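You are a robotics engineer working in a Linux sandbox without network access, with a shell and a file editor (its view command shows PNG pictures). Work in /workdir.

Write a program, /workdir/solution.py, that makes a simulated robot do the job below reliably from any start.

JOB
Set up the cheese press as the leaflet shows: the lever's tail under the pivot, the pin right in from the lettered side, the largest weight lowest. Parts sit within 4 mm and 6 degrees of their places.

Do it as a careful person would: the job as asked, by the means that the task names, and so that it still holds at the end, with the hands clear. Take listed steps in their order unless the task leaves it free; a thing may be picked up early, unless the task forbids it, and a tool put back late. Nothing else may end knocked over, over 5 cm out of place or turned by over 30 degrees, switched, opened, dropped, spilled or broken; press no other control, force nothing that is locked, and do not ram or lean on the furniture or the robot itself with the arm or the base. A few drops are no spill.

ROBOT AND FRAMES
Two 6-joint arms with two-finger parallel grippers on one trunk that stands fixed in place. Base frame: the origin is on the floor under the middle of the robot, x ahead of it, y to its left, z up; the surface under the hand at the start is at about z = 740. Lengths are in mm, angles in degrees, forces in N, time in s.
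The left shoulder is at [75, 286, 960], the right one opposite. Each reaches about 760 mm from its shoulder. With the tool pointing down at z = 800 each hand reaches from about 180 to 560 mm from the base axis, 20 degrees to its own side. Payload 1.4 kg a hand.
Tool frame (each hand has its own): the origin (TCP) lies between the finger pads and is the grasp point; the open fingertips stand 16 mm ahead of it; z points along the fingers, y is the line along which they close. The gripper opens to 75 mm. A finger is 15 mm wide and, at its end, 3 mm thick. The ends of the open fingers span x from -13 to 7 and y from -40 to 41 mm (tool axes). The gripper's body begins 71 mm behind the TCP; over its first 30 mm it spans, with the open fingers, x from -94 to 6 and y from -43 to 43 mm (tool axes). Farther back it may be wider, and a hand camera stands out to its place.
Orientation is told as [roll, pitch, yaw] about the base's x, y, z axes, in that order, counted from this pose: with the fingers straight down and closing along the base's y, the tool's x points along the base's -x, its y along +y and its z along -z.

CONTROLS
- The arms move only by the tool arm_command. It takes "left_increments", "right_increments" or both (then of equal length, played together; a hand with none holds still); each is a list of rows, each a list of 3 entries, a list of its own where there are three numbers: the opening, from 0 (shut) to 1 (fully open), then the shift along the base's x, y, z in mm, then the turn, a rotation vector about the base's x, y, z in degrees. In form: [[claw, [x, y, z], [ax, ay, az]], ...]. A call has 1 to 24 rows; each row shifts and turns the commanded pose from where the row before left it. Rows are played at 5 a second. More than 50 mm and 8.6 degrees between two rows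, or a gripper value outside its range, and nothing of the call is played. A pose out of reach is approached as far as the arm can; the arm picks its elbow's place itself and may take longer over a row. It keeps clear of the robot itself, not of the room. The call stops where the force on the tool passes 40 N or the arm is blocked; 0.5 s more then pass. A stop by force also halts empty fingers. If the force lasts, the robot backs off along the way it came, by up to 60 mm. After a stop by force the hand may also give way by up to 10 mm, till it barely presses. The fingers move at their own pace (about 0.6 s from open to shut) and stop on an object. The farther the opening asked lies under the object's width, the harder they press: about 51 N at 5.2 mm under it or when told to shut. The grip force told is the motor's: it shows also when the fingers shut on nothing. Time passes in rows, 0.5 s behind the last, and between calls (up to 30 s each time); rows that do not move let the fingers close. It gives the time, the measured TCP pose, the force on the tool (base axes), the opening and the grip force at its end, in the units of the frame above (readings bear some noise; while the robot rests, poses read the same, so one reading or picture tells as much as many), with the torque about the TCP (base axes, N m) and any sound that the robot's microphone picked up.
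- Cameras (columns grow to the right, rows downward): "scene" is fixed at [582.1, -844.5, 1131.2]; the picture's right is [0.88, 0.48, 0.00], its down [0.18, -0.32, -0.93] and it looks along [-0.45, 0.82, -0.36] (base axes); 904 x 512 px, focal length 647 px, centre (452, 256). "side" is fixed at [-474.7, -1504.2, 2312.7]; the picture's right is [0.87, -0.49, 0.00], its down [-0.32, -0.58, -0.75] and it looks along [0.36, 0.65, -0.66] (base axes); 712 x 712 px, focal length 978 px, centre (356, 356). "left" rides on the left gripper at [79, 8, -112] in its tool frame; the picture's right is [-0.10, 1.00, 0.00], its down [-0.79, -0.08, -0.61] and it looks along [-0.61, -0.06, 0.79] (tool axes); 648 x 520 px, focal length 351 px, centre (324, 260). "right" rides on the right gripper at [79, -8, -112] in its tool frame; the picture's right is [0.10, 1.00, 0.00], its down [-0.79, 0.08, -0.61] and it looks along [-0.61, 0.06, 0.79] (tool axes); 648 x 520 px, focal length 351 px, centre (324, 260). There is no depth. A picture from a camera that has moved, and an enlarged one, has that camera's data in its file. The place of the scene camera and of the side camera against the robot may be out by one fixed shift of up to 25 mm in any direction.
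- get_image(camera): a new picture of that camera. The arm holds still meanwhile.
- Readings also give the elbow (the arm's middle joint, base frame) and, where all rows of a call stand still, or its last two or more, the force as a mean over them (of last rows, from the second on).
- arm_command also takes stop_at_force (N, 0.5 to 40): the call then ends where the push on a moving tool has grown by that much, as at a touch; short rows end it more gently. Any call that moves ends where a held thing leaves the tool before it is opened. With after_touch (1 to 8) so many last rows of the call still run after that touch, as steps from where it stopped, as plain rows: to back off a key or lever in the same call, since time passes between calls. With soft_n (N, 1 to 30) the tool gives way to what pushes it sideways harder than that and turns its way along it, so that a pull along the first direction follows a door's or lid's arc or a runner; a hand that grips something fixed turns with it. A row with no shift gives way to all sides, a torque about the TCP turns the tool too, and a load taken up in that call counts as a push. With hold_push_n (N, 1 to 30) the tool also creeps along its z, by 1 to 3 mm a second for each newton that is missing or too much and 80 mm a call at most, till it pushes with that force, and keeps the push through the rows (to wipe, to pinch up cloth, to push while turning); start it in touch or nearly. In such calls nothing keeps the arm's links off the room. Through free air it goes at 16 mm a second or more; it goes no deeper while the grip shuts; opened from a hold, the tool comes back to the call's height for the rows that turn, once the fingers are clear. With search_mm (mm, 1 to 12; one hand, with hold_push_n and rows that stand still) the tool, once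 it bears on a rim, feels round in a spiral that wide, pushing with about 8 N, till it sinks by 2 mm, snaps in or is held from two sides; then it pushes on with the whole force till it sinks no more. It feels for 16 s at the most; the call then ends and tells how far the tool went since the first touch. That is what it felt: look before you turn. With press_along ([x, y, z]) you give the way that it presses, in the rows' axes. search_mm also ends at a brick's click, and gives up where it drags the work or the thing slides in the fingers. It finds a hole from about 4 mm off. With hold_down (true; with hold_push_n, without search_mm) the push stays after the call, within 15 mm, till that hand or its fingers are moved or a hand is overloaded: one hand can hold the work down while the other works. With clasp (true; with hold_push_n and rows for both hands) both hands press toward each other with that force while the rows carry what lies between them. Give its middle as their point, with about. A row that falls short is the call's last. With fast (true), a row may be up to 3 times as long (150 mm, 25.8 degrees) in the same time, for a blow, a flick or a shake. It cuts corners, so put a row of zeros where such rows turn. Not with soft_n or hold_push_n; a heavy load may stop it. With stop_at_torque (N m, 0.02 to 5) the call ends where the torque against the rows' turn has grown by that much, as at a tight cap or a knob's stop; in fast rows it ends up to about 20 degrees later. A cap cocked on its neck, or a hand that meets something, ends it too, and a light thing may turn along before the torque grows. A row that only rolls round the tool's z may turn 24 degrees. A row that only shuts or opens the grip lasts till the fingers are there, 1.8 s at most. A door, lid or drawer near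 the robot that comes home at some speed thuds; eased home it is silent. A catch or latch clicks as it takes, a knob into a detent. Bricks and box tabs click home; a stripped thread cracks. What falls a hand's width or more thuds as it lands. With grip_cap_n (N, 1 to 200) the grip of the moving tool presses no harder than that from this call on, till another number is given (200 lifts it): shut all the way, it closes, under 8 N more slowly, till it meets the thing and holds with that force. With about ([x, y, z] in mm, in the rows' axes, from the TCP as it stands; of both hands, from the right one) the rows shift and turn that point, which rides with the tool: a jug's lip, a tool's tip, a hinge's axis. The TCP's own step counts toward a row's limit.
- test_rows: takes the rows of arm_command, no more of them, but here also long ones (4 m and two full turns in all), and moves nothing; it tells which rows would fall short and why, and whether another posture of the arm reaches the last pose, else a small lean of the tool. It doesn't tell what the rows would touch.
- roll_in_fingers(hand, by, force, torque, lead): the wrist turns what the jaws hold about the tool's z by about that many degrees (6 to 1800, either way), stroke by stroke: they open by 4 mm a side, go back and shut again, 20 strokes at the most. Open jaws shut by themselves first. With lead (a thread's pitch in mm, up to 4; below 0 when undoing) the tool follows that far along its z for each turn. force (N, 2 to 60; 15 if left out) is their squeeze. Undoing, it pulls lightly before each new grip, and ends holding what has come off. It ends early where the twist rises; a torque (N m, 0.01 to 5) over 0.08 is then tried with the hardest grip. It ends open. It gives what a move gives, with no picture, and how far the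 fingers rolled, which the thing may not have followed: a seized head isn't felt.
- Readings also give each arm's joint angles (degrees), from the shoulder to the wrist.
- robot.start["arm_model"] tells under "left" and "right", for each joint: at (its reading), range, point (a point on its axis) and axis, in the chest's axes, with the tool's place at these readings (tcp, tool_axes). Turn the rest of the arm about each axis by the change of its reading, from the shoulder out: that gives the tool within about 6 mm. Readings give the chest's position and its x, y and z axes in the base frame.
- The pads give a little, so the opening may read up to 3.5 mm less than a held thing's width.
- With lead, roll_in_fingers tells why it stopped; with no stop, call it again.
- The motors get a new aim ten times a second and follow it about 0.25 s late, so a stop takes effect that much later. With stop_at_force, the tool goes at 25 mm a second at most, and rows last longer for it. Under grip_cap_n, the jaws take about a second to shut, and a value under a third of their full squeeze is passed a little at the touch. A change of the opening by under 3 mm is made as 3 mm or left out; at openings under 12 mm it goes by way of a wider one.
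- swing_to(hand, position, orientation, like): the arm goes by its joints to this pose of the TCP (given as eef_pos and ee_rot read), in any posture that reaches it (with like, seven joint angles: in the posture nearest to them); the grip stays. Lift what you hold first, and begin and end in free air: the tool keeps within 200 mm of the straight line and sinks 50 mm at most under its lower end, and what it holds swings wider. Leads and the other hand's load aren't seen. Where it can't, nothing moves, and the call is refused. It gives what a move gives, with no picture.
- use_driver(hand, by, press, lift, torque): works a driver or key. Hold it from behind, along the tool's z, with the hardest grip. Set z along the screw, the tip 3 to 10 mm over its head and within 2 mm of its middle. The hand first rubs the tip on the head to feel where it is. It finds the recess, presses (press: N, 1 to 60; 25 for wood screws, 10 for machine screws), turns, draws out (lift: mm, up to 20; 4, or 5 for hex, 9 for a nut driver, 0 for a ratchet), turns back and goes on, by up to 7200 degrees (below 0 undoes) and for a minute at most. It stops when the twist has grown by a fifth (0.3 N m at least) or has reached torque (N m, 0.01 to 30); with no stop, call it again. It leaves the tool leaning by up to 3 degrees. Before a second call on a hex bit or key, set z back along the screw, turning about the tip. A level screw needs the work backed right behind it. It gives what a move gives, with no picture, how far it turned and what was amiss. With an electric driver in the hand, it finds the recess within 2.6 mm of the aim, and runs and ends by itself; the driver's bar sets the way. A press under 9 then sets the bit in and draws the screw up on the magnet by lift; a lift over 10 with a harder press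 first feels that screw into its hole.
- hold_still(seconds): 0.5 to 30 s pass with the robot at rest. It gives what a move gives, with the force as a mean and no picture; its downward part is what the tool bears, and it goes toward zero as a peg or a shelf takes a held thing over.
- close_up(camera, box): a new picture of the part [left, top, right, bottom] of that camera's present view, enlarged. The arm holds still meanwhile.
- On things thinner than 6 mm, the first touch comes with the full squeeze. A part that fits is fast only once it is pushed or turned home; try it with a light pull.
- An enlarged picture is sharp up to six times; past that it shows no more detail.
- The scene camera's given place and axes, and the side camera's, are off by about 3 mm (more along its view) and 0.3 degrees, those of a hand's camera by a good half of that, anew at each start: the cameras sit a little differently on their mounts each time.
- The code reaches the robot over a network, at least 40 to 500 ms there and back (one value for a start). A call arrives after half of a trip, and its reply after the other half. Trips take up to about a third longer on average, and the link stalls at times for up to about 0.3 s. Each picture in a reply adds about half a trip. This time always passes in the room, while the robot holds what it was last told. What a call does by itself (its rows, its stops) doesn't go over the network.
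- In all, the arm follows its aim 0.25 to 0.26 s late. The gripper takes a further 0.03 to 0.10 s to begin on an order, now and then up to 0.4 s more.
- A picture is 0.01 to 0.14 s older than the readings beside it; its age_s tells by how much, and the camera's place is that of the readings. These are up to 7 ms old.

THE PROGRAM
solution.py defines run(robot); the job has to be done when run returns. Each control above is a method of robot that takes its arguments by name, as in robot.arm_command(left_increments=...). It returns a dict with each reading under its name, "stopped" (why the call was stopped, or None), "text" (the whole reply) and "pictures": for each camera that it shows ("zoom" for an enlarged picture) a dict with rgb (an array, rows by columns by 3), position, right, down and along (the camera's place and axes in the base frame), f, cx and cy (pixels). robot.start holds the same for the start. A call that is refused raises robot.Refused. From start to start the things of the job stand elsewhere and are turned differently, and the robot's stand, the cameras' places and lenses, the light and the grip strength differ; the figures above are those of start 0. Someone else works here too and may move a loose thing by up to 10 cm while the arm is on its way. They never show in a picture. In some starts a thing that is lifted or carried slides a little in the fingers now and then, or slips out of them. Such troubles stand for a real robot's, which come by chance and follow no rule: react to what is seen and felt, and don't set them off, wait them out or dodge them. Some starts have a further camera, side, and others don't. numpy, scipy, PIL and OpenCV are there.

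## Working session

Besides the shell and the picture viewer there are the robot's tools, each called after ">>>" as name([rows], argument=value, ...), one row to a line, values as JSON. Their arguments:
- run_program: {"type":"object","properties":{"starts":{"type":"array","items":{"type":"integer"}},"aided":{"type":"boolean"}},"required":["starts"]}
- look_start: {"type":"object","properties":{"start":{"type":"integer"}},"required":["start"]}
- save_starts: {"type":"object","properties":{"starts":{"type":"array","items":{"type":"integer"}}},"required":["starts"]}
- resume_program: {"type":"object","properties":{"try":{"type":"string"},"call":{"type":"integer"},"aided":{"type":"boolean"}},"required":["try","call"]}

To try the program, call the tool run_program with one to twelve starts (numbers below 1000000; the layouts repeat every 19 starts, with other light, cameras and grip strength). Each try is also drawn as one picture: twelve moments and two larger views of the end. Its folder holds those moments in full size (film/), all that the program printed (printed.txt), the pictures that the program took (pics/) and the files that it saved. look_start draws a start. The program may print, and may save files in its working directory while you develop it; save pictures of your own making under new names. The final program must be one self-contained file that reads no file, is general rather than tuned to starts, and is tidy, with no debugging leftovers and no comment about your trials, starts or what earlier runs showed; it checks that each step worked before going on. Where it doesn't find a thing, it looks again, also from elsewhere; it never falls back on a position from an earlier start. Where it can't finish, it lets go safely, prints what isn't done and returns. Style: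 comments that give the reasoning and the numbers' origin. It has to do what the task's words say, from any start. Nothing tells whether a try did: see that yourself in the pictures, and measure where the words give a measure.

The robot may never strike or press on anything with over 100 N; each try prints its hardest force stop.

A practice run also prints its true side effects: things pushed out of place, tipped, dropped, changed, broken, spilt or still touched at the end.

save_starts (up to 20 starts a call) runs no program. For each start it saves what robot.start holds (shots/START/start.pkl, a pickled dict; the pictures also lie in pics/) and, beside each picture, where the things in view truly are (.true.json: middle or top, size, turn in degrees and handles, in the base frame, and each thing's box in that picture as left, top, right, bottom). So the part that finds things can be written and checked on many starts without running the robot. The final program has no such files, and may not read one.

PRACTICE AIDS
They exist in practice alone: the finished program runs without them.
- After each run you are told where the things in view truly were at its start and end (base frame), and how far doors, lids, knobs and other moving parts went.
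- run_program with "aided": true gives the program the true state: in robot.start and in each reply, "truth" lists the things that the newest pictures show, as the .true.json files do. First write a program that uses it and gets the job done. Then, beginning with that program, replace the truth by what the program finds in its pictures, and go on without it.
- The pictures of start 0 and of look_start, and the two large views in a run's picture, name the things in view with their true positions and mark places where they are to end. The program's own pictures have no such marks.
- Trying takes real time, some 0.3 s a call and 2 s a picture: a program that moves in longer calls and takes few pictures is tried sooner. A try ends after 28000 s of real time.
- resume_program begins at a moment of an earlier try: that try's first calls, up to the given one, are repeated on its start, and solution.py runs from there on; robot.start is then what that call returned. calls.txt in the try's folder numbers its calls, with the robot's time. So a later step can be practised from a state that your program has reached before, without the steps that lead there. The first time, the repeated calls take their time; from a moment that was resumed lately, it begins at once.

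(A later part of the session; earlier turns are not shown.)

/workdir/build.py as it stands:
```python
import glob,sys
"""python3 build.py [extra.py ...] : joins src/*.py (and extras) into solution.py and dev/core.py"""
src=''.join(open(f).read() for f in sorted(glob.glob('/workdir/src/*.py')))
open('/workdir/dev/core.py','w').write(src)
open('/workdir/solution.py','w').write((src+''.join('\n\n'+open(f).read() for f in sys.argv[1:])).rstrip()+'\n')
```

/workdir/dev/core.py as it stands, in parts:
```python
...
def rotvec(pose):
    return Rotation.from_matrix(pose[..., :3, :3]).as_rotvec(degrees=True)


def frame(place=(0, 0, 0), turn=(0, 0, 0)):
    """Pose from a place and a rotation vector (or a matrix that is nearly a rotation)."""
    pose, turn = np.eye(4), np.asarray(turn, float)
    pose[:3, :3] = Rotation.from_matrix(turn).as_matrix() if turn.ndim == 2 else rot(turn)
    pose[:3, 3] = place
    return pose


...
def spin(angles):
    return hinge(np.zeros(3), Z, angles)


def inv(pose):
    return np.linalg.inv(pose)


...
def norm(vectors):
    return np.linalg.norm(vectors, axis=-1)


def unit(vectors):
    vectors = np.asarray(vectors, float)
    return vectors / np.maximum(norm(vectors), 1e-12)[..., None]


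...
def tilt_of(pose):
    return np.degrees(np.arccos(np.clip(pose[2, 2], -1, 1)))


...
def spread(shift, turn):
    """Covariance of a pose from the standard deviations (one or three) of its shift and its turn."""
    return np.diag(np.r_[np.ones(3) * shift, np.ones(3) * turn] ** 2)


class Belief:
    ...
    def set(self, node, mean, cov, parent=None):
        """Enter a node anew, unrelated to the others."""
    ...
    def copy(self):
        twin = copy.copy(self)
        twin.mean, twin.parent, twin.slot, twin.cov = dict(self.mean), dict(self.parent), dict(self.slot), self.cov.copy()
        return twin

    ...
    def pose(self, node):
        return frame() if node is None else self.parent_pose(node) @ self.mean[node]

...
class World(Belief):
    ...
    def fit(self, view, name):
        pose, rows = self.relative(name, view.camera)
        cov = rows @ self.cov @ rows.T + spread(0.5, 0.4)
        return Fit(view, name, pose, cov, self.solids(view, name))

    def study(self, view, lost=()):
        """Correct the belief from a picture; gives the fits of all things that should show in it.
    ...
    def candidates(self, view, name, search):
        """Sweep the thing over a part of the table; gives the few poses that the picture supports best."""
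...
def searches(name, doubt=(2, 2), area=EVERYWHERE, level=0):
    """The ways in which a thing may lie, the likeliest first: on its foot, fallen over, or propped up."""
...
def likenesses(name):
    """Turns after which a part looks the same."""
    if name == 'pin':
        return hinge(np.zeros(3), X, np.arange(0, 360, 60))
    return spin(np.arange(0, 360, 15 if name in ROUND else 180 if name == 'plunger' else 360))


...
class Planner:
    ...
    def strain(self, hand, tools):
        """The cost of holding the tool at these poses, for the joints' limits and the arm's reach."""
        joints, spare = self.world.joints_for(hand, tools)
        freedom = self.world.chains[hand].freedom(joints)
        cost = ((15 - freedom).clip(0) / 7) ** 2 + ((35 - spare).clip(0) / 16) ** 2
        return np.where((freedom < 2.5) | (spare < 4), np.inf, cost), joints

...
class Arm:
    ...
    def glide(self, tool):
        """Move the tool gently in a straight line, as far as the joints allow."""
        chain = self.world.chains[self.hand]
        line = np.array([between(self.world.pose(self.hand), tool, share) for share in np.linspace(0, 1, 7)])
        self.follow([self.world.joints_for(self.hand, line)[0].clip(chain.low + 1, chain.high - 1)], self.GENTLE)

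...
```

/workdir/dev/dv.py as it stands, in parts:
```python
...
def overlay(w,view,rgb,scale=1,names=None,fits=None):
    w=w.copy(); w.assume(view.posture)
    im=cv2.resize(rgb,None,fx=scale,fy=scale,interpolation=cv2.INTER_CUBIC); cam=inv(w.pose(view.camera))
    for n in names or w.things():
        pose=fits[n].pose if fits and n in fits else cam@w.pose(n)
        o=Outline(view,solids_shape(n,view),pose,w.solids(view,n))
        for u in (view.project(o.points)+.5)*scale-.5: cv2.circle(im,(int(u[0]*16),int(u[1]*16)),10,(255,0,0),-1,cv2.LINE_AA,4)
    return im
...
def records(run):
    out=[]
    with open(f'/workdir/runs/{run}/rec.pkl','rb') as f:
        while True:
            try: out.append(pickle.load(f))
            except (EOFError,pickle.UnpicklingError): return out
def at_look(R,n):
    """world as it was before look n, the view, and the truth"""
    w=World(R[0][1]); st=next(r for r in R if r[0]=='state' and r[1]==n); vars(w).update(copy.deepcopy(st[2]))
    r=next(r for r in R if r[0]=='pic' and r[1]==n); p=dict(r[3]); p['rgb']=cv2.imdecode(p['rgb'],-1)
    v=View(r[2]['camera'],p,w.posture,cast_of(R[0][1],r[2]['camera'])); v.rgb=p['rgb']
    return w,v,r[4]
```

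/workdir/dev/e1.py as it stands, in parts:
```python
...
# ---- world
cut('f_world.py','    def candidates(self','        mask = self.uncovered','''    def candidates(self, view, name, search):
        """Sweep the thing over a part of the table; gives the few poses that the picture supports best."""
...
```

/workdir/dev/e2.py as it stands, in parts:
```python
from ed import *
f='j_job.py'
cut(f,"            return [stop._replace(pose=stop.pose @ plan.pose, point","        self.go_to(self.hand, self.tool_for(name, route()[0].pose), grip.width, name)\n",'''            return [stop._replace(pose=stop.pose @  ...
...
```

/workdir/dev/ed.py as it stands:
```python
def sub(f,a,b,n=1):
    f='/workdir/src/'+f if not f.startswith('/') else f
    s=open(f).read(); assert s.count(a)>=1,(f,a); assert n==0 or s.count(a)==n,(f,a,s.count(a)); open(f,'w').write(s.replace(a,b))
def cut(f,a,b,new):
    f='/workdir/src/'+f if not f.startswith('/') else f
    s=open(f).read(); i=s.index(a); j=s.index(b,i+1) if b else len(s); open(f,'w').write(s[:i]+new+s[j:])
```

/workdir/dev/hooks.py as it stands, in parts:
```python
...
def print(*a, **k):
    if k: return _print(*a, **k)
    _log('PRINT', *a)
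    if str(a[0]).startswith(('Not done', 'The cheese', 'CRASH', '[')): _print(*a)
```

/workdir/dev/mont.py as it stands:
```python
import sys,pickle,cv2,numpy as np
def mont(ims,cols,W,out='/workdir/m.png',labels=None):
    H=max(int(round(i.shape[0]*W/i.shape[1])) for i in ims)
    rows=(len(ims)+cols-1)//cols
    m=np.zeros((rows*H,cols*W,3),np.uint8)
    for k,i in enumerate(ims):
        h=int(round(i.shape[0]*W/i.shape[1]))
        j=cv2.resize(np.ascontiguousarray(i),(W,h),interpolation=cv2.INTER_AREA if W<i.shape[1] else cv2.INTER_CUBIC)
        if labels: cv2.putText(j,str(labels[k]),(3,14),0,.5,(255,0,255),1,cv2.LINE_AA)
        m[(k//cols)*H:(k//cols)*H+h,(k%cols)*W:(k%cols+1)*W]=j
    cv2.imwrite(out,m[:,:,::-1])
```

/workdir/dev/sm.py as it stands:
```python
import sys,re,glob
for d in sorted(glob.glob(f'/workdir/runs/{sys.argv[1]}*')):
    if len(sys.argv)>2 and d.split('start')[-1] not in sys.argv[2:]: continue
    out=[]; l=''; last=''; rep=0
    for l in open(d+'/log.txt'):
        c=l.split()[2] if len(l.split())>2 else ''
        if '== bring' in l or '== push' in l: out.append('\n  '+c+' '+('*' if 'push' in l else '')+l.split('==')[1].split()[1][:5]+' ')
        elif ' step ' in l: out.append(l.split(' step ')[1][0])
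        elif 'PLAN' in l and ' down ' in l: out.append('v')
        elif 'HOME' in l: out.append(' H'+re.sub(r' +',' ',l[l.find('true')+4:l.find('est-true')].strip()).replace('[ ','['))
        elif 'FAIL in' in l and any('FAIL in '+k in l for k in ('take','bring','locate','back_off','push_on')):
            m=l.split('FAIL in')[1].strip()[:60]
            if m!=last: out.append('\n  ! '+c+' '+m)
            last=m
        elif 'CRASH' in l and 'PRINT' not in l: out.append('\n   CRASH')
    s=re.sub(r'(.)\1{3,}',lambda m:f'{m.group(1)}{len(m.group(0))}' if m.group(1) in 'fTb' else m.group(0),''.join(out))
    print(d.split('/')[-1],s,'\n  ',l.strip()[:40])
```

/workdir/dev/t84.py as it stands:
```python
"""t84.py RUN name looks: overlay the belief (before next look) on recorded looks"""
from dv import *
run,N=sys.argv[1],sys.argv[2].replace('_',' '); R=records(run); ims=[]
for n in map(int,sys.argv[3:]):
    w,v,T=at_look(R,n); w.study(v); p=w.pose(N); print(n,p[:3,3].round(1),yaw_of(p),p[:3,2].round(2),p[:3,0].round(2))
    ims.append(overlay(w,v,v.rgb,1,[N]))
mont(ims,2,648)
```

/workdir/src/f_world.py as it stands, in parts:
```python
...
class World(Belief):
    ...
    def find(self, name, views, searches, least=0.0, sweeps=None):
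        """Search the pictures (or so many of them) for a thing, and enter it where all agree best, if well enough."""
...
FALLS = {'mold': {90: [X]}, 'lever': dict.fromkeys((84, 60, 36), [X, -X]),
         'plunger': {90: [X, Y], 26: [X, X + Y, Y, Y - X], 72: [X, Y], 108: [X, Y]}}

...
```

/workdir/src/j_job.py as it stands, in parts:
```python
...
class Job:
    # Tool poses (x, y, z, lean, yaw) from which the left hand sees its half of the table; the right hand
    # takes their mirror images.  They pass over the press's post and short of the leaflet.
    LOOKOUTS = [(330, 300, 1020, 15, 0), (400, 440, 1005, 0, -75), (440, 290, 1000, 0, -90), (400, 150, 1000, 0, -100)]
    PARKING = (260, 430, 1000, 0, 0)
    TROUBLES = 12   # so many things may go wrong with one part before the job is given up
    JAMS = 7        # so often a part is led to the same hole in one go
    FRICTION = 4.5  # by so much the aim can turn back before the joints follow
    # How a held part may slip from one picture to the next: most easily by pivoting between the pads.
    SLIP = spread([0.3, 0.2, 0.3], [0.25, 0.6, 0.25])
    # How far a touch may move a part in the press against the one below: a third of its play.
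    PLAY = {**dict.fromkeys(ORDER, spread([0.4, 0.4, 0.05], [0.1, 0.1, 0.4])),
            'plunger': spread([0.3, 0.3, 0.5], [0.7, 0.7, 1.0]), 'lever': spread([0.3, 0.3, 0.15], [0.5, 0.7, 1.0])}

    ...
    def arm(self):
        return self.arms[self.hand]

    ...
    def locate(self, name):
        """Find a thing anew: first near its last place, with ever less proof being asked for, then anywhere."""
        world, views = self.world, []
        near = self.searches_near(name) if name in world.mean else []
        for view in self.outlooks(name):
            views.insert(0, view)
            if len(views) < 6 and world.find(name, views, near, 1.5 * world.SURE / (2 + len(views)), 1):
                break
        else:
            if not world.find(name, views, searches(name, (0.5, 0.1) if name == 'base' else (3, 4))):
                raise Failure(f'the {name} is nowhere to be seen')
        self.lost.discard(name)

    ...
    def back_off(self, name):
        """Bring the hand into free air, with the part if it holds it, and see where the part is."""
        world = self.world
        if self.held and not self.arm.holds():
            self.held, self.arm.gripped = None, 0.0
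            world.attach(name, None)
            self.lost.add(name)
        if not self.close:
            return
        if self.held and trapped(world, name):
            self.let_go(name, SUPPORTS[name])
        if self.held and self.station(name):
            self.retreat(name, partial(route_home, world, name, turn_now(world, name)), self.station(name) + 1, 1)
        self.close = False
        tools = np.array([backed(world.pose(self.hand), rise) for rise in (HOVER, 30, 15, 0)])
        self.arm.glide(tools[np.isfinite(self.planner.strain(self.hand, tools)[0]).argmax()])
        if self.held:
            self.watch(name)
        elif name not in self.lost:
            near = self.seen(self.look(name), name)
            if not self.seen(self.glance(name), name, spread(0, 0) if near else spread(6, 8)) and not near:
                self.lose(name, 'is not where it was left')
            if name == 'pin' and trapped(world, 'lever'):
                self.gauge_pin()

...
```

```bash
cd /workdir; ls -la runs/031_start308/rec.pkl; tail -n +16 runs/031_start308/log.txt | cut -c1-200 | tail -70
```

```text
-rw-r--r-- 1 agent agent 34580963 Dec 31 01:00 runs/031_start308/rec.pkl
 588 577.0 c68 zoom#29 s base:0.58 leafl:0.54 pan:0.77 mold:0.86 follo:0.79 plate:0.82 plung:0.92 rightB:0.57
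 588 577.0 c68    glanced true [-78.6 190.5  11. ] est-true [ -99.4 -183.5  -12.7]
 588 577.0 c68 == take plunger
 588 577.0 c68 FAIL in choose no hand can reach the plunger and bring it on
 588 577.0 c68 FAIL in take no hand can reach the plunger and bring it on
 588 577.0 c68 PRINT plunger: no hand can reach the plunger and bring it on
 593 582.1 c70 look#30 r leftB:0.88 leafl:0.90 lever:0.76
 593 582.1 c70    wide plunger 6.0 False
 595 582.1 c71 zoom#31 s base:0.58 leafl:0.54 pan:0.77 mold:0.86 follo:0.79 plate:0.82 plung:0.92 rightB:0.58
 595 582.1 c71    glanced true [-78.6 190.5  11. ] est-true [ -99.5 -183.5  -12.7]
 595 582.1 c71 == take plunger
 595 582.1 c71 FAIL in choose no hand can reach the plunger and bring it on
 595 582.1 c71 FAIL in take no hand can reach the plunger and bring it on
 595 582.1 c71 PRINT plunger: no hand can reach the plunger and bring it on
 600 587.1 c73 look#32 r leftB:0.88 lever:0.75 leafl:0.90
 600 587.1 c73    wide plunger 6.0 False
 602 587.1 c74 zoom#33 s base:0.56 leafl:0.54 pan:0.76 follo:0.80 mold:0.86 plate:0.81 plung:0.92 rightB:0.54
 602 587.1 c74    glanced true [-78.6 190.5  11. ] est-true [ -99.5 -183.5  -12.7]
 602 587.1 c74 == take plunger
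 602 587.1 c74 FAIL in choose no hand can reach the plunger and bring it on
 602 587.1 c74 FAIL in take no hand can reach the plunger and bring it on
 602 587.1 c74 PRINT plunger: no hand can reach the plunger and bring it on
 609 593.5 c76 look#34 r lever:0.77 leftB:0.91
 609 593.5 c76    wide plunger 6.0 False
 611 593.5 c77 zoom#35 s base:0.57 pan:0.75 leafl:0.54 mold:0.86 follo:0.79 plate:0.81 plung:0.92 rightB:0.53
 611 593.5 c77    glanced true [-78.6 190.5  11. ] est-true [ -99.5 -183.5  -12.7]
 611 593.5 c77 == take plunger
 611 593.5 c77 FAIL in choose no hand can reach the plunger and bring it on
 611 593.5 c77 FAIL in take no hand can reach the plunger and bring it on
 611 593.5 c77 PRINT plunger: no hand can reach the plunger and bring it on
 616 598.5 c79 look#36 r lever:0.77
 616 598.5 c79    wide plunger 6.0 False
 618 598.5 c80 zoom#37 s base:0.57 pan:0.75 leafl:0.54 follo:0.79 mold:0.86 plate:0.81 plung:0.92 rightB:0.53
 618 598.5 c80    glanced true [-78.6 190.5  11. ] est-true [ -99.5 -183.4  -12.7]
 618 598.5 c80 == take plunger
 618 598.5 c80 FAIL in choose no hand can reach the plunger and bring it on
 618 598.5 c80 FAIL in take no hand can reach the plunger and bring it on
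 618 598.5 c80 PRINT plunger: no hand can reach the plunger and bring it on
 623 603.2 c82 look#38 r lever:0.78
 623 603.2 c82    wide plunger 6.0 False
 625 603.2 c83 zoom#39 s base:0.57 leafl:0.54 pan:0.75 follo:0.79 mold:0.86 plate:0.81 plung:0.92 rightB:0.53
 625 603.2 c83    glanced true [-78.6 190.5  11. ] est-true [ -99.6 -183.4  -12.7]
 625 603.2 c83 == take plunger
 625 603.2 c83 FAIL in choose no hand can reach the plunger and bring it on
 625 603.2 c83 FAIL in take no hand can reach the plunger and bring it on
 625 603.2 c83 PRINT plunger: no hand can reach the plunger and bring it on
 631 607.9 c85 look#40 r 
 631 607.9 c85    wide plunger 6.0 False
 632 607.9 c86 zoom#41 s base:0.57 leafl:0.54 pan:0.76 mold:0.86 follo:0.79 plate:0.81 plung:0.92 rightB:0.54
 632 607.9 c86    glanced true [-78.6 190.5  11. ] est-true [ -99.6 -183.4  -12.8]
 632 607.9 c86 == take plunger
 632 607.9 c86 FAIL in choose no hand can reach the plunger and bring it on
 632 607.9 c86 FAIL in take no hand can reach the plunger and bring it on
 632 607.9 c86 PRINT plunger: no hand can reach the plunger and bring it on
 635 611.0 c87 STOP stopped in row 7 (right hand): the arm was blocked (forearm on the robot's body); the commanded pose is now the measured one [('left_eef_pos', [266.2, 433.6, 999.8]), ('left_wrist_
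 636 611.8 c88 FAIL in back_off the right arm stopped short (out of reach)
 636 611.8 c88 PRINT plunger: the right arm stopped short (out of reach)
 636 611.8 c88 CRASH Traceback (most recent call last):
  File "solution.py", line 2286, in run
    else: _go(_restore(robot))
          ~~~^^^^^^^^^^^^^^^^^
  File "solution.py", line 2327, in _go
    job.install('plunger'); job.withdraw()
    ~~~~~~~~~~~^^^^^^^^^^^
  File "solution.py", line 2113, in install
    raise Failure(f'the {name} would not go to its place')
<run_path>.Failure: the plunger would not go to its place

 636 611.8 c88 PRINT CRASH
 636 611.8 c88 END
```

```bash
cd /workdir; tail -n +10 runs/031_start308/log.txt | cut -c1-200 | head -48; cd dev; OMP_NUM_THREADS=1 python3 t84.py 031_start308 plunger 29
```

```text
 140 404.4 c25    HOME pan true [-0.1 -0.5 22. ] est-true [-0. -0. -0.] turn [0. 0. 0.]
 140 404.4 c25    HOME plate true [-1.1 -0.6 26. ] est-true [ 0.  -0.   0.5] turn [0. 0. 0.]
 140 404.4 c25    HOME mold true [-1.2  0.4 31. ] est-true [ 0.  -0.   0.6] turn [0. 0. 0.]
 140 404.4 c25    HOME follower true [-0.2  0.5 76. ] est-true [ 0.  -0.   0.4] turn [0. 0. 0.]
 140 404.4 c25 == locate plunger
 168 404.4 c26 look#10 l leftB:0.88 base:0.57 lever:0.71 pan:0.80 plate:0.66
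 170 404.4 c26 find plunger False  [ 553. -250.  751.]
 174 404.4 c27 zoom#11 s base:0.64 leafl:0.62 rightB:0.87 holde:0.44! small:0.78 pan:0.66 mold:0.84 plate:0.78 mediu:0.94
 186 404.4 c27 find plunger False  [ 553. -250.  751.]
 203 456.5 c30 look#12 l leftB:0.95 base:0.70 lever:0.80 pan:0.83 leafl:0.86 plate:0.73 mold:0.00!
 205 456.5 c30 find plunger False  [ 553. -250.  751.]
 211 461.5 c32 look#13 l leftB:0.85 lever:0.73 base:0.79 leafl:0.56
 211 461.5 c32 find plunger False  [ 553. -250.  751.]
 217 466.4 c34 look#14 l base:0.72 leftB:0.95 pan:0.88 plate:0.71 leafl:0.93 rightB:0.92 mold:0.79
 222 466.4 c34 find plunger False  [ 553. -250.  751.]
 239 481.7 c38 look#15 r base:0.63 rightB:0.91 leafl:0.81 pan:0.81 mold:0.78 plate:0.72 follo:0.73 large:0.85 pin:0.82 mediu:0.82 holde:0.35! small:0.81 leftB:0.88
 246 488.2 c41 look#16 l base:0.64 leftB:0.93 leafl:0.84 lever:0.73 pan:0.84 mold:0.77 plate:0.68 follo:0.72
 256 497.8 c45 look#17 r rightB:0.83 base:0.56 large:0.75 pan:0.77 mediu:0.78 pin:0.80 small:0.77 leafl:0.58 plate:0.83 holde:0.29!
 261 501.4 c47 look#18 r rightB:0.94 base:0.59 pan:0.82 mold:0.76 pin:0.76 plate:0.72 leafl:0.53 follo:0.70 holde:0.29! large:0.85 mediu:0.89 leftB:0.86
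 265 505.1 c49 look#19 r base:0.63 pan:0.87 mold:0.72 plate:0.64 follo:0.76 leafl:0.94 rightB:0.96 leftB:0.85
 512 505.1 c49 find plunger True (array([660.4, -74.6, 739.7]), 'tilt 24') [ 553. -250.  751.]
 512 505.1 c49 == take plunger
 512 505.1 c49 FAIL in choose no hand can reach the plunger and bring it on
 512 505.1 c49 FAIL in take no hand can reach the plunger and bring it on
 512 505.1 c49 PRINT plunger: no hand can reach the plunger and bring it on
 545 542.4 c52 look#20 r base:0.64 pan:0.86 mold:0.69 follo:0.78 plate:0.71 leftB:0.85 leafl:0.91 lever:0.77 plung:0.60 rightB:0.93
 547 542.4 c53 zoom#21 s base:0.59 leafl:0.54 pan:0.76 follo:0.79 mold:0.87 plate:0.81 plung:0.92 rightB:0.57
 547 542.4 c53    glanced true [-78.6 190.5  11. ] est-true [ -99.2 -183.7  -12.6]
 547 542.4 c53 == take plunger
 547 542.4 c53 FAIL in choose no hand can reach the plunger and bring it on
 547 542.4 c53 FAIL in take no hand can reach the plunger and bring it on
 547 542.4 c53 PRINT plunger: no hand can reach the plunger and bring it on
 561 557.9 c57 look#22 r base:0.70 mold:0.75 follo:0.81 pan:0.86 leafl:0.92 leftB:0.84 plate:0.72 lever:0.76
 561 557.9 c57    wide plunger 6.0 False
 563 557.9 c58 zoom#23 s base:0.59 leafl:0.54 pan:0.76 follo:0.79 mold:0.86 plate:0.82 plung:0.92 rightB:0.57
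 563 557.9 c58    glanced true [-78.6 190.5  11. ] est-true [ -99.3 -183.7  -12.7]
 563 557.9 c58 == take plunger
 563 557.9 c58 FAIL in choose no hand can reach the plunger and bring it on
 563 557.9 c58 FAIL in take no hand can reach the plunger and bring it on
 563 557.9 c58 PRINT plunger: no hand can reach the plunger and bring it on
 571 565.9 c61 look#24 r base:0.79 leftB:0.87 follo:0.85 leafl:0.92 mold:0.89 lever:0.70 pan:0.86
 571 565.9 c61    wide plunger 6.0 False
 573 565.9 c62 zoom#25 s base:0.58 leafl:0.54 pan:0.79 mold:0.87 follo:0.79 plate:0.82 plung:0.92 rightB:0.57
 573 565.9 c62    glanced true [-78.6 190.5  11. ] est-true [ -99.4 -183.6  -12.7]
 573 565.9 c62 == take plunger
 573 565.9 c62 FAIL in choose no hand can reach the plunger and bring it on
 573 565.9 c62 FAIL in take no hand can reach the plunger and bring it on
 573 565.9 c62 PRINT plunger: no hand can reach the plunger and bring it on
29 [666.  -72.1 738. ] -62.54180679516785 [ 0.41 -0.07  0.91] [ 0.45 -0.86 -0.26]
```

View /workdir/m.png

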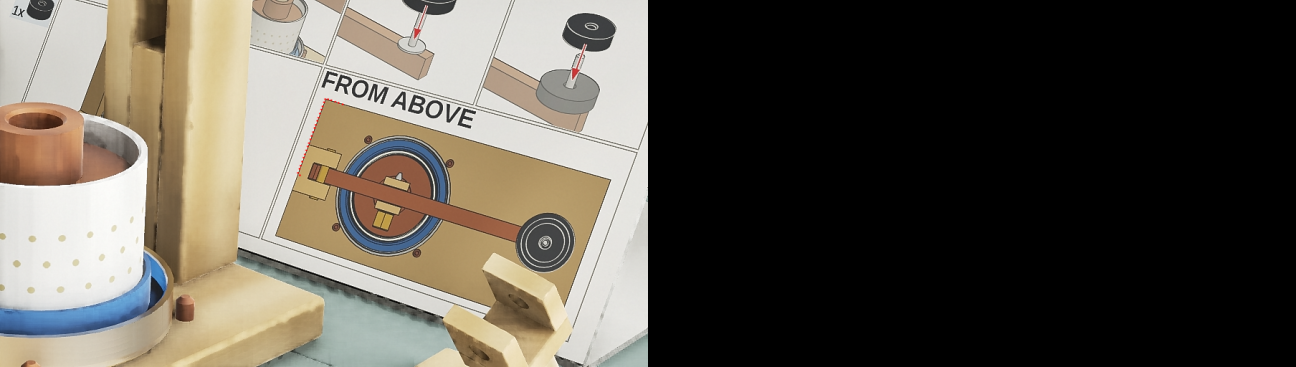

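```bash
cd /workdir/dev; cat > t86.py <<'EOF'
from dv import *
np.set_printoptions(suppress=True,precision=2,linewidth=200)
R=records('031_start308'); N='plunger'
w,v,T=at_look(R,11); w.study(v,[N]); print(w.pose('holder')[:3,3])
place=w.pose('holder')[:3,3]
res=[]
for ang in (26,36):
  for yaw in range(0,360,20):
    for ax in ([1,0,0],[1,1,0],[0,1,0],[-1,1,0]):
        tip=ang*unit(np.array(ax,float)); p=spin(yaw)@frame(turn=tip)
        up=p[:3,2]
        if up[0]>-0.2: continue
        p[:3,3]=place+14*Z-up*8
        tw=w.copy(); tw.set(N,p,spread(4,8)); f=tw.fit(v,N); res.append((f.quality,ang,yaw,ax,tw.pose(v.camera)@f.pose))
res.sort(key=lambda r:-r[0])
ims=[]
for q,ang,yaw,ax,p in res[:4]:
    print('%.2f'%q,ang,yaw,ax,p[:3,3],p[:3,2],'tilt %.0f'%tilt_of(p),p[2,:3]); w.set(N,p,spread(1,1)); ims.append(overlay(w,v,v.rgb,2,[N,'holder'])[250:750,700:1300])
mont(ims,2,600)
s=searches(N,(3,4),(place[:2]-150,place[:2]+150))[2]
best=res[0][-1]; like=likenesses(N)
print(min(norm(rotvec(inv(r)@best@l)) for r in s.rests for l in like))
poses,step=w.candidates(v,N,s)
for p in poses: print(p[:3,3],p[:3,2],min(norm(rotvec(inv(p)@best@l)) for l in like))
EOF
OMP_NUM_THREADS=1 python3 t86.py
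```

```text
[ 572.63 -247.69  750.09]
0.75 36 280 [1, 0, 0] [ 578.46 -246.25  759.91] [-0.66 -0.06  0.75] tilt 41 [-0.14  0.64  0.75]
0.75 26 280 [1, 0, 0] [ 578.43 -246.3   759.82] [-0.65 -0.06  0.75] tilt 41 [-0.14  0.64  0.75]
0.75 36 260 [1, 0, 0] [ 578.41 -246.35  759.84] [-0.66 -0.06  0.75] tilt 41 [-0.14  0.64  0.75]
0.65 26 260 [1, 0, 0] [ 576.81 -247.66  759.67] [-0.65 -0.05  0.76] tilt 40 [-0.13  0.63  0.76]
17.284123389846524
[ 489.73 -133.22  744.82] [ 0.22 -0.38  0.9 ] 62.274281771833444
[ 533.15 -121.38  766.79] [-0.44 -0.04  0.9 ] 35.9833297072925
[ 568.68 -255.59  754.7 ] [-0.41  0.15  0.9 ] 22.187073844900663
[556.84 -97.69 766.7 ] [-0.38 -0.22  0.9 ] 38.865485645202746
[ 671.31 -184.53  744.79] [-0.25 -0.36  0.9 ] 84.58754325211635
```

View /workdir/m.png

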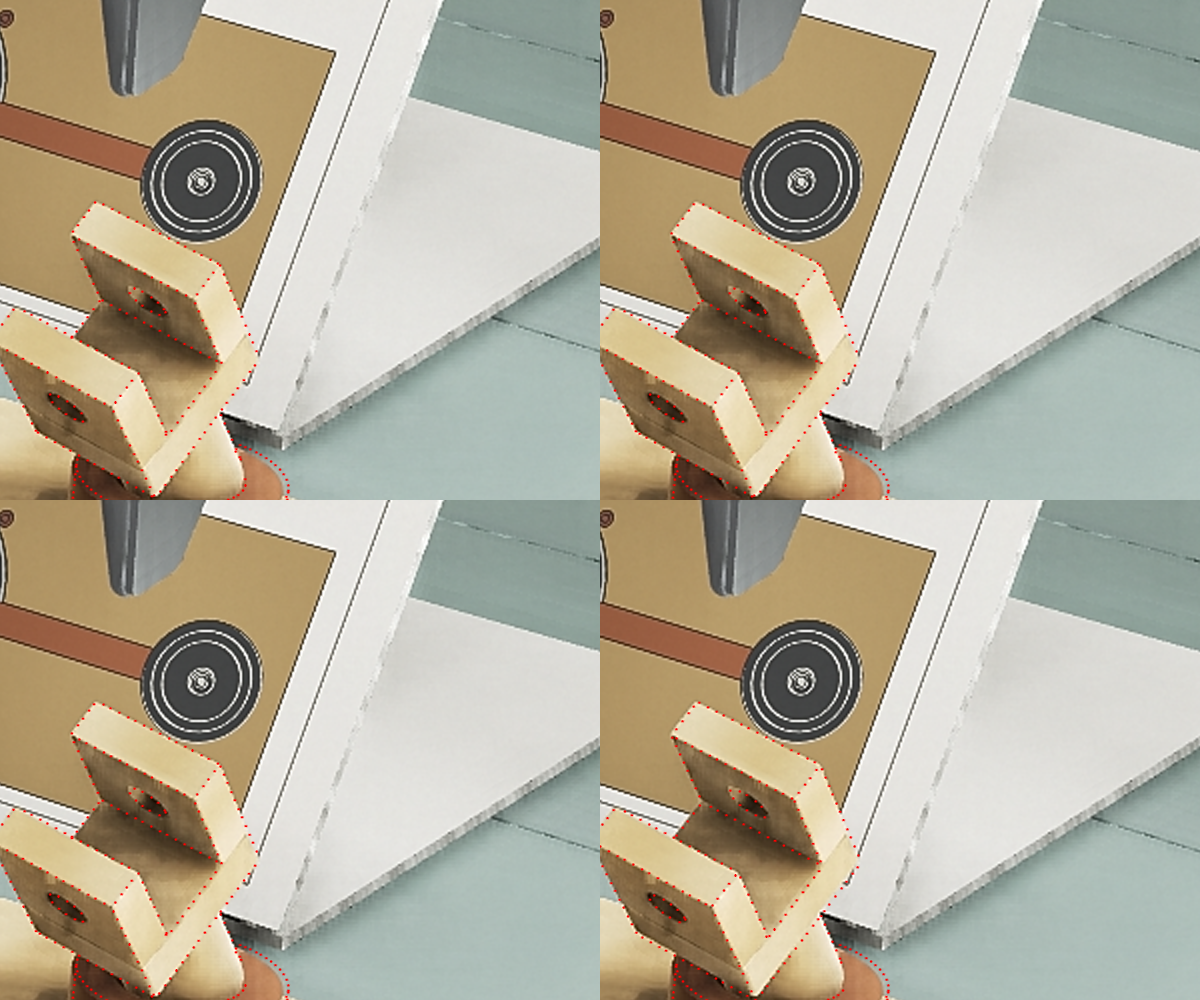

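```bash
cd /workdir/dev; cat > /tmp/e3.py <<'EOF'
from ed import *
sub('f_world.py','''         'plunger': {90: [X, Y], 26: [X, X + Y, Y, Y - X], 72: [X, Y], 108: [X, Y]}}''',
'''         'plunger': {**dict.fromkeys((90, 72, 108), [X, Y]), **dict.fromkeys((22, 40), [X, X + Y, Y, Y - X])}}''')
sub('j_job.py','''            if not world.find(name, views, searches(name, (0.5, 0.1) if name == 'base' else (3, 4))):''',
'''            if not world.find(name, views, searches(name, (0.5, 0.1) if name == 'base' else (3, 4)), world.SURE / 4):''')
sub('j_job.py','''        self.arm.glide(tools[np.isfinite(self.planner.strain(self.hand, tools)[0]).argmax()])
''','''        if tools[-1, 2, 3] < self.CLEAR:
            self.arm.glide(tools[np.isfinite(self.planner.strain(self.hand, tools)[0]).argmax()])
''')
sub('j_job.py','''    TROUBLES = 12 ''','''    CLEAR = 975.0   # at this height the tool is 50 mm over the post, the highest thing that it works near
    TROUBLES = 12 ''')
EOF
PYTHONPATH=. python3 /tmp/e3.py; cd ..; python3 build.py dev/hooks.py dev/res2.py; cd dev; OMP_NUM_THREADS=1 python3 t83.py 031_start308 plunger 11 15 17 18
```

```text
   11 [ 583.5 -243.9  757.1] yaw -94 up [-0.7 -0.1  0.8] q 0.75 c 0.94 sh 0.98 len 1082 m 0.25 across 583 0.75
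   11 [ 595.4 -237.8  750.6] yaw -94 up [-0.7 -0.1  0.8] q 0.71 c 0.95 sh 0.98 len 1068 m 0.20 across 571 0.69
11 True [ 583.5 -243.9  757.1] 17s
   15 [ 583.7 -250.2  761.6] yaw -96 up [-0.7 -0.   0.7] q 0.70 c 0.95 sh 1.00 len 274 m 0.20 across 117 0.64
      11 [ 578.3 -247.8  761.1] yaw -95 up [-0.7 -0.   0.7] q 0.71 c 0.94 sh 0.99 len 1088 m 0.21 
15 True [ 578.3 -247.8  761.1] 16s
   17 [ 577.3 -247.6  758.1] yaw -96 up [-0.6 -0.   0.8] q 0.55 c 0.99 sh 0.95 len 336 m 0.04 across 195 0.64
      15 [ 576.7 -248.6  760.1] yaw -96 up [-0.7 -0.   0.8] q 0.66 c 0.97 sh 1.00 len 274 m 0.16 
      11 [ 576.4 -247.7  760.8] yaw -95 up [-0.7 -0.   0.8] q 0.75 c 0.93 sh 0.98 len 1086 m 0.24 
17 True [ 576.4 -247.7  760.8] 17s
   18 [ 564.7 -105.6  762. ] yaw 80 up [-0.  0.  1.] q 0.62 c 1.00 sh 0.29 len 110 m 0.00 across 74 0.58
18 False [ 572.6 -247.7  810.1] 17s
```

>>> resume_program(try="028_start308", call=198, aided=true)

```text
start 308: the program ran to its end; ended at 539 s after 80 calls; force stops 0; side effects: none; picture: runs/032_start308/film.png
truly, at the start (base frame, mm): cheese press base middle [438.0, -51.0, 832.0], turned 176.0 degrees; whey pan middle [340.0, 240.0, 759.0], turned -56.0 degrees; draining plate middle [519.0, 223.0, 760.0], turned -99.0 degrees; cheese mold middle [386.0, -268.0, 784.0], turned 88.0 degrees; curd follower middle [488.0, -247.0, 768.0], turned -90.0 degrees; forked plunger middle [573.0, -248.0, 788.0], turned -90.0 degrees; press lever middle [456.0, 349.0, 787.0], turned -9.0 degrees; plunger pin middle [359.0, -359.0, 759.0], turned -90.0 degrees; large iron weight middle [437.0, -359.0, 757.0], turned -90.0 degrees; medium iron weight middle [507.0, -359.0, 757.0], turned -90.0 degrees; small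 iron weight middle [567.0, -360.0, 757.0], turned -90.0 degrees; cheese press parts board middle [444.0, 265.0, 749.0], turned -99.0 degrees; cheese press parts board middle [457.0, -297.0, 752.0], turned -90.0 degrees
truly, at the end (base frame, mm): cheese press base middle [438.0, -51.0, 832.0], turned 176.0 degrees; whey pan middle [488.0, -54.0, 771.0], turned -76.0 degrees; draining plate middle [489.0, -55.0, 776.0], turned -135.0 degrees; cheese mold middle [489.0, -55.0, 805.0], turned 155.0 degrees; curd follower middle [488.0, -56.0, 834.0], turned -88.0 degrees; forked plunger middle [487.0, -55.0, 866.0], turned 176.0 degrees; press lever middle [456.0, 349.0, 787.0], turned -9.0 degrees; plunger pin middle [359.0, -359.0, 759.0], turned -90.0 degrees; large iron weight middle [437.0, -359.0, 757.0], turned -90.0 degrees; medium iron weight middle [507.0, -359.0, 757.0], turned -90.0 degrees; small iron weight middle [567.0, -360.0, 757.0], turned -90.0 degrees; cheese press parts board middle [458.0, -297.0, 752.0], turned -90.0 degrees; cheese press parts board middle [444.0, 265.0, 749.0], turned -99.0 degrees
```

>>> resume_program(try="028_start317", call=203, aided=true)

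```text
start 317: the program ran to its end; ended at 642 s after 92 calls; force stops 0; side effects: none; picture: runs/033_start317/film.png
truly, at the start (base frame, mm): cheese press base middle [483.0, 60.0, 832.0], turned -92.0 degrees; whey pan middle [364.0, 305.0, 759.0], turned 88.0 degrees; draining plate middle [516.0, 323.0, 760.0], turned 176.0 degrees; cheese mold middle [369.0, -217.0, 784.0], turned -88.0 degrees; curd follower middle [488.0, -196.0, 768.0], turned 7.0 degrees; forked plunger middle [569.0, -203.0, 788.0], turned -88.0 degrees; press lever middle [446.0, 442.0, 787.0], turned 1.0 degrees; plunger pin middle [361.0, -324.0, 759.0], turned -88.0 degrees; large iron weight middle [439.0, -321.0, 757.0], turned -88.0 degrees; medium iron weight middle [509.0, -318.0, 757.0], turned -88.0 degrees; small iron weight middle [602.0, -259.0, 757.0], turned 46.0 degrees; cheese press parts board middle [448.0, 357.0, 749.0], turned -89.0 degrees; cheese press parts board middle [456.0, -258.0, 752.0], turned -88.0 degrees; blue t-shirt middle [635.0, -516.0, 768.0], its own corners (two of the hem, then the upper outer ends) [[572.0, -498.0, 742.0], [601.0, -585.0, 742.0], [631.0, -612.0, 741.0], [591.0, -434.0, 741.0]], the middle of its top edge [735.0, -537.0, 742.0], 20% lying open
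truly, at the end (base frame, mm): cheese press base middle [483.0, 60.0, 832.0], turned -92.0 degrees; whey pan middle [485.0, 109.0, 771.0], turned 55.0 degrees; draining plate middle [486.0, 110.0, 776.0], turned 159.0 degrees; cheese mold middle [486.0, 111.0, 805.0], turned -19.0 degrees; curd follower middle [487.0, 111.0, 834.0], turned 35.0 degrees; forked plunger middle [487.0, 111.0, 866.0], turned -92.0 degrees; press lever middle [446.0, 442.0, 787.0], turned 1.0 degrees; plunger pin middle [361.0, -324.0, 759.0], turned -88.0 degrees; large iron weight middle [439.0, -321.0, 757.0], turned -88.0 degrees; medium iron weight middle [509.0, -318.0, 757.0], turned -88.0 degrees; small iron weight middle [602.0, -259.0, 757.0], turned 46.0 degrees; cheese press parts board middle [448.0, 357.0, 749.0], turned -89.0 degrees; cheese press parts board middle [456.0, -258.0, 752.0], turned -88.0 degrees; blue t-shirt middle [635.0, -516.0, 768.0], its own corners (two of the hem, then the upper outer ends) [[572.0, -498.0, 742.0], [601.0, -585.0, 742.0], [631.0, -612.0, 741.0], [591.0, -434.0, 741.0]], the middle of its top edge [735.0, -537.0, 742.0], 20% lying open
```

```bash
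cd /workdir; cp -r src src_bak14; cat src/a_geometry.py src/c_chain.py
```

```text
"""Set up the lever cheese press in the order of its leaflet.

Every thing has a solid model.  One Kalman filter holds the poses of the things and the errors of
both arms, and corrects them from the edges in each picture.  Grips and ways are searched with the
arm's kinematics and the same models.  Lengths are in mm, angles in degrees; a pose is a 4 x 4 matrix.
"""
import copy
from collections import namedtuple
from contextlib import suppress
from functools import cached_property, lru_cache, partial

import cv2
import numpy as np
from scipy.linalg import block_diag
from scipy.spatial import ConvexHull
from scipy.spatial.transform import Rotation

X, Y, Z = np.eye(3)
ORIGIN = np.zeros(3)
HANDS = {'left': 1, 'right': -1}    # with the sign of their side's y
TABLE = 740.0                       # height of the table top, from the task
DOWN = np.diag([-1.0, 1.0, -1.0])   # tool axes at roll = pitch = yaw = 0, from the task


class Failure(Exception):
    """A step did not work."""


# ---------------------------------------------------------------------------------------- geometry

def rot(vector):
    return Rotation.from_rotvec(vector, degrees=True).as_matrix()


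def rotvec(pose):
    return Rotation.from_matrix(pose[..., :3, :3]).as_rotvec(degrees=True)


def frame(place=(0, 0, 0), turn=(0, 0, 0)):
    """Pose from a place and a rotation vector (or a matrix that is nearly a rotation)."""
    pose, turn = np.eye(4), np.asarray(turn, float)
    pose[:3, :3] = Rotation.from_matrix(turn).as_matrix() if turn.ndim == 2 else rot(turn)
    pose[:3, 3] = place
    return pose


def hinge(point, axis, angles):
    """Poses that turn about a line by each of the angles."""
    k = np.cross(np.eye(3), axis)
    a = np.radians(np.asarray(angles, float))[..., None, None]
    poses = np.zeros(a.shape[:-2] + (4, 4))
    poses[..., :3, :3] = np.eye(3) + np.sin(a) * k + (1 - np.cos(a)) * (k @ k)
    poses[..., :3, 3] = point - poses[..., :3, :3] @ point
    poses[..., 3, 3] = 1
    return poses


def spin(angles):
    return hinge(np.zeros(3), Z, angles)


def inv(pose):
    return np.linalg.inv(pose)


def apply(pose, points):
    points = np.asarray(points, float)
    offset = pose[..., :3, 3] if points.ndim == 1 else pose[..., None, :3, 3]
    return points @ np.swapaxes(pose[..., :3, :3], -1, -2) + offset


def norm(vectors):
    return np.linalg.norm(vectors, axis=-1)


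def unit(vectors):
    vectors = np.asarray(vectors, float)
    return vectors / np.maximum(norm(vectors), 1e-12)[..., None]


def wrap(angles):
    return (angles + 180) % 360 - 180


def angle_about(axis, u, v):
    """Turn about the axis that brings u towards v."""
    sine = np.cross(u, v) @ axis
    return np.degrees(np.arctan2(sine, (u * v).sum(-1) - (u @ axis) * (v @ axis)))


def yaw_of(pose):
    return np.degrees(np.arctan2(pose[1, 0], pose[0, 0]))


def tilt_of(pose):
    return np.degrees(np.arccos(np.clip(pose[2, 2], -1, 1)))


def least_turn(u, v):
    """The smallest rotation that brings direction u onto direction v."""
    axis = unit(np.cross(u, v))
    return rot(axis * angle_about(axis, np.asarray(u, float), np.asarray(v, float)))


def nudged(pose, change):
    """The pose shifted and turned about its own origin, both in its parent's axes."""
    return frame(pose[:3, 3] + change[:3], rot(change[3:]) @ pose[:3, :3])


def difference(a, b):
    """The change that nudges pose a into pose b."""
    return np.r_[b[:3, 3] - a[:3, 3], rotvec(b @ inv(a))]


def between(a, b, share):
    return nudged(a, share * difference(a, b))


def raised(pose, height):
    return frame(Z * height) @ pose


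def twist_map(point, axes):
    """Maps a small shift and turn about a point, in these axes, to a twist about the origin."""
    turn = np.radians(axes)
    return np.block([[axes, np.cross(point, turn.T).T], [np.zeros((3, 3)), turn]])


def spaced(low, high, step):
    return np.linspace(low, high, int(np.ceil(abs(high - low) / step)) + 1)


def circle(radius, z, step):
    a = spaced(0, 2 * np.pi, step / max(radius, step))[:-1]
    return np.c_[radius * np.cos(a), radius * np.sin(a), np.full(len(a), z)]


UPRIGHT, ALONG_X, ALONG_Y = frame(), frame(turn=90 * Y), frame(turn=-90 * X)


class Shape:
    """Solid pieces (they hide and collide), points on their skin, and the edges that show.

    An edge has a weight: 1 for a rim or an outline, less for a crease or a foot in its own shadow.
    """
    FINE = 0.4      # edge points lie this far apart: about a pixel of a hand camera at the fingers
    COARSE = 5.0    # skin points lie this far apart

    def __init__(self):
        self.hulls, self.tubes, self.sides = [], [], []
        self.skin = np.zeros((0, 3))
        self.edges = np.zeros((0, 7))   # point, tangent, weight

    @cached_property
    def middle(self):
        return (self.skin.min(0) + self.skin.max(0)) / 2

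    @cached_property
    def radius(self):
        return norm(self.skin - self.middle).max()

    @cached_property
    def paint(self):
        """Points that have the thing's colour, shuffled so that any few are spread; its foot is lost in the floor."""
        return np.random.default_rng(0).permutation(self.skin[self.skin[:, 2] > 2])

    def hull(self, corners):
        self.hulls.append(np.unique(ConvexHull(corners).equations.round(4), axis=0))
        self.skin = np.vstack([self.skin, corners])
        return self

    def box(self, low, high, step=COARSE):
        self.hulls.append(np.c_[np.vstack([-np.eye(3), np.eye(3)]), np.r_[low, np.negative(high)]])
        grid = np.stack(np.meshgrid(*(spaced(a, b, step) for a, b in zip(low, high))), -1).reshape(-1, 3)
        self.skin = np.vstack([self.skin, grid[((grid == low) | (grid == high)).any(1)]])
        return self

    def tube(self, inner, outer, z0, z1, at=UPRIGHT):
        self.tubes.append((inv(at), inner, outer, z0, z1))
        rings = [circle(r, z, self.COARSE) for r in spaced(inner, outer, 2 * self.COARSE) for z in (z0, z1)]
        rings += [circle(outer, z, self.COARSE) for z in spaced(z0, z1, 2 * self.COARSE)[1:-1]]
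        self.skin = np.vstack([self.skin, apply(at, np.vstack(rings))])
        return self

    def path(self, corners, weight=1.0, closed=False):
        corners = np.array(corners, float)
        for a, b in list(zip(corners, np.roll(corners, -1, 0)))[:None if closed else -1]:
            self.edges = np.vstack([self.edges, self.line(a, b, weight)])
        return self

    def ring(self, radius, z, weight=1.0, at=UPRIGHT):
        points = circle(radius, z, self.FINE)
        tangents = unit(np.cross(Z, points)) @ at[:3, :3].T
        self.edges = np.vstack([self.edges, np.c_[apply(at, points), tangents, np.full(len(points), weight)]])
        return self

    def side(self, r0, z0, r1, z1, at=UPRIGHT):
        """The outline of a cylinder or cone, which depends on the eye."""
        self.sides.append((at, r0, z0, r1, z1))
        return self

    def drum(self, inner, outer, z0, z1, foot=0.3, at=UPRIGHT):
        self.tube(inner, outer, z0, z1, at).side(outer, z0, outer, z1, at).ring(outer, z1, 1.0, at)
        return self.ring(outer, z0, foot, at) if foot else self

    def line(self, a, b, weight):
        share = spaced(0, 1, self.FINE / norm(b - a))[1:-1, None]
        return np.c_[a + share * (b - a), np.tile(np.r_[unit(b - a), weight], (len(share), 1))]

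    def edges_from(self, eye):
        edges = [self.edges]
        for at, r0, z0, r1, z1 in self.sides:
            x, y, z = apply(inv(at), eye)
            cosine = (r0 + (r1 - r0) * (z - z0) / (z1 - z0)) / max(np.hypot(x, y), 1e-6)
            if abs(cosine) < 1:
                for a in np.arctan2(y, x) + np.arccos(cosine) * np.array([1, -1]):
                    out = np.array([np.cos(a), np.sin(a), 0])
                    edges.append(self.line(apply(at, r0 * out + z0 * Z), apply(at, r1 * out + z1 * Z), 1.0))
        return np.vstack(edges)

    def hides(self, points, eye, grow=-0.3):
        """Which lines of sight pass through the solid; shrunk a little, it leaves its own edges free."""
        rays, hidden = eye - points, np.zeros(len(points), bool)
        for planes in self.hulls:
            slope = rays @ planes[:, :3].T + 1e-9
            cut = (grow - points @ planes[:, :3].T - planes[:, 3]) / slope
            enter, leave = np.where(slope < 0, cut, 0).max(1), np.where(slope > 0, cut, 1).min(1)
            hidden |= enter.clip(0) < leave.clip(None, 1)
        for into, inner, outer, z0, z1 in self.tubes:
            p, v = apply(into, points), rays @ into[:3, :3].T + 1e-9
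            cuts = (np.array([[z0 - grow], [z1 + grow]]) - p[:, 2]) / v[:, 2]
            enter, leave = cuts.min(0).clip(0), cuts.max(0).clip(None, 1)
            p, v = p[:, :2], v[:, :2]
            nearest = np.clip(-(p * v).sum(1) / (v * v).sum(1), enter, np.maximum(enter, leave))
            radii = norm(p + np.array([nearest, enter, leave])[..., None] * v)
            hidden |= (enter < leave) & (radii[0] < outer + grow) & (radii.max(0) > inner - grow * (inner > 0))
        return hidden

    def distance(self, points):
        """Distance of points from the solid, negative inside (exact for boxes and tubes)."""
        gaps = [points @ planes[:, :3].T + planes[:, 3] for planes in self.hulls]
        for into, inner, outer, z0, z1 in self.tubes:
            p = apply(into, points)
            r = np.hypot(p[:, 0], p[:, 1])
            radial = np.maximum(inner - r, r - outer) if inner else r - outer
            gaps.append(np.c_[radial, np.maximum(z0 - p[:, 2], p[:, 2] - z1)])
        return np.min([norm(g.clip(0)) + g.max(1).clip(None, 0) for g in gaps], 0)


class Balls:
    """A solid made of balls (x, y, z, radius), for the parts of the robot."""

    def __init__(self, balls):
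        self.centres, self.radii = balls[:, :3], balls[:, 3]
        self.middle = self.centres.mean(0)
        self.radius = (norm(self.centres - self.middle) + self.radii).max()

    def hides(self, points, eye, grow):
        rays, offsets = (points - eye)[:, None], self.centres - eye
        share = ((rays * offsets).sum(-1) / (rays * rays).sum(-1)).clip(0, 1)
        return (norm(share[..., None] * rays - offsets) < self.radii + grow).any(1)

    def distance(self, points):
        return (norm(points[:, None] - self.centres) - self.radii).min(1)


# -------------------------------------------------------------------------------------- kinematics

class Chain:
    """One arm: a turning base, three parallel joints, and a wrist that swings and rolls."""
    USED = [0, 1, 3, 4, 5, 6]   # the third entry of the readings is no joint

    def __init__(self, model, chest):
        self.points = apply(chest, model['point'])[self.USED]
        self.axes = unit(np.array(model['axis'])[self.USED] @ chest[:3, :3].T)
        self.zero = np.array(model['at'])[self.USED]
        self.low, self.high = np.array(model['range'])[self.USED].T
        self.home = chest @ frame(model['tcp'], np.transpose(model['tool_axes']))
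        # The last two axes meet in the wrist point.
        self.wrist = self.points[5] + self.axes[5] * ((self.points[4] - self.points[5]) @ self.axes[5])

    def links(self, joints):
        """How each link has moved from the model's posture: (..., 6, 4, 4)."""
        turns = np.asarray(joints) - self.zero
        poses = [np.eye(4)]
        for j in range(6):
            poses.append(poses[-1] @ hinge(self.points[j], self.axes[j], turns[..., j]))
        return np.stack(poses[1:], -3)

    def tool(self, joints):
        return self.links(joints)[..., 5, :, :] @ self.home

    def lines(self, joints):
        """A point on each joint's axis, and its direction."""
        links = self.links(joints)
        points, axes = (np.einsum('...jab,jb->...ja', links[..., :3, :3], v) for v in (self.points, self.axes))
        return points + links[..., :3, 3], axes

    def solve(self, poses):
        """Joint angles (elbow up) for tool poses, and how many mm of reach are to spare."""
        p, a = self.points, self.axes
        change = poses @ inv(self.home)
        wrist = apply(change, self.wrist)
        ahead = np.cross(a[1], Z)
        aside = np.clip((self.wrist - p[0]) @ a[1] / norm((wrist - p[0])[..., :2]), -1, 1)
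        base = angle_about(a[0], ahead, wrist - p[0]) - np.degrees(np.arcsin(aside)) * a[0][2]
        change = hinge(p[0], a[0], -base) @ change
        last = change[..., :3, :3] @ a[5]
        swing = np.degrees(np.arcsin(np.clip(last @ a[1], -1, 1)) - np.arcsin(a[5] @ a[1]))
        swing = swing * np.sign(np.cross(a[4], a[5]) @ a[1])
        swung = hinge(p[4], a[4], swing)
        pitch = angle_about(a[1], swung[..., :3, :3] @ a[5], last)
        pitched = hinge(p[3], a[1], pitch)
        rest = inv(pitched @ swung) @ change
        roll = angle_about(a[5], a[4], rest[..., :3, :3] @ a[4])
        span = apply(change, self.wrist) - apply(pitched, self.wrist) + p[3] - p[1]
        upper, fore = p[2] - p[1], p[3] - p[2]
        cosine = (norm(span) ** 2 - upper @ upper - fore @ fore) / (2 * norm(upper) * norm(fore))
        elbow = np.degrees(np.arccos(np.clip(cosine, -1, 1))) - angle_about(a[1], upper, fore)
        shoulder = angle_about(a[1], apply(hinge(p[2], a[1], elbow), p[3]) - p[1], span)
        joints = self.zero + np.stack([base, shoulder, elbow, pitch - shoulder - elbow, swing, roll], -1)
        middle = (self.low + self.high) / 2
        return wrap(joints - middle) + middle, norm(upper) + norm(fore) - norm(span)

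    def freedom(self, joints):
        """Degrees to the nearest joint limit."""
        return np.minimum(joints - self.low, self.high - joints).min(-1)

    def balls(self, joints):
        """Upper arm, forearm and wrist motors as balls (..., n, 4); sizes as seen in the pictures."""
        links = self.links(joints)
        p = [apply(links[..., j, :, :], self.points[j]) for j in range(6)]
        wrist = apply(links[..., 4, :, :], self.wrist)
        centres = [p[1] + (p[2] - p[1]) * t for t in (0.4, 0.6, 0.8, 1)]
        centres += [p[2] + (p[3] - p[2]) * t for t in (0.2, 0.4, 0.6, 0.8, 1)]
        centres += [(p[3] + p[4]) / 2, p[4] + (p[4] - wrist) * 0.5, wrist]
        centres = np.stack(centres, -2)
        radii = np.array([35, 35, 40, 55, 45, 32, 32, 35, 45, 40, 42, 35.0])
        return np.concatenate([centres, np.broadcast_to(radii[:, None], centres.shape[:-1] + (1,))], -1)
```

```bash
cd /workdir/dev; python3 sm.py 032 308 | cut -c1-200; python3 sm.py 033 317 | cut -c1-200; cat fin.py
```

```text
032_start308  H[-0.1 -0.5 22. ] H[-1.1 -0.6 26. ] H[-1.2 0.4 31. ] H[-0.2 0.5 76. ]
  c39 plung f5T4 H[0.8 0.6 88. ] 
   354 539.0 c80 END
033_start317  H[1. 0.3 22. ] H[-0.1 1.3 26. ] H[-1.1 1.2 31. ] H[-0.1 1.3 76. ]
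  c41 plung f6T6 H[-1.1 2.2 88. ] 
   647 642.3 c92 END
import sys,glob,re,numpy as np
for d in sorted(glob.glob(f'/workdir/runs/{sys.argv[1]}*')):
    o=[]
    for l in open(d+'/log.txt'):
        if 'FINAL' in l and 'true' in l:
            n=l.split('FINAL')[1].split()[0]; t=[float(x) for x in l.split('true [')[1].split(']')[0].split()]
            t[0]-={'large':170,'medium':170,'small':170}.get(n,0); t[1]+=17*(n=='pin')
            o.append('%s %.0f,%.0f'%(n[:3],t[0],t[1]))
    print(d.split('/')[-1],' | '.join(o))
```

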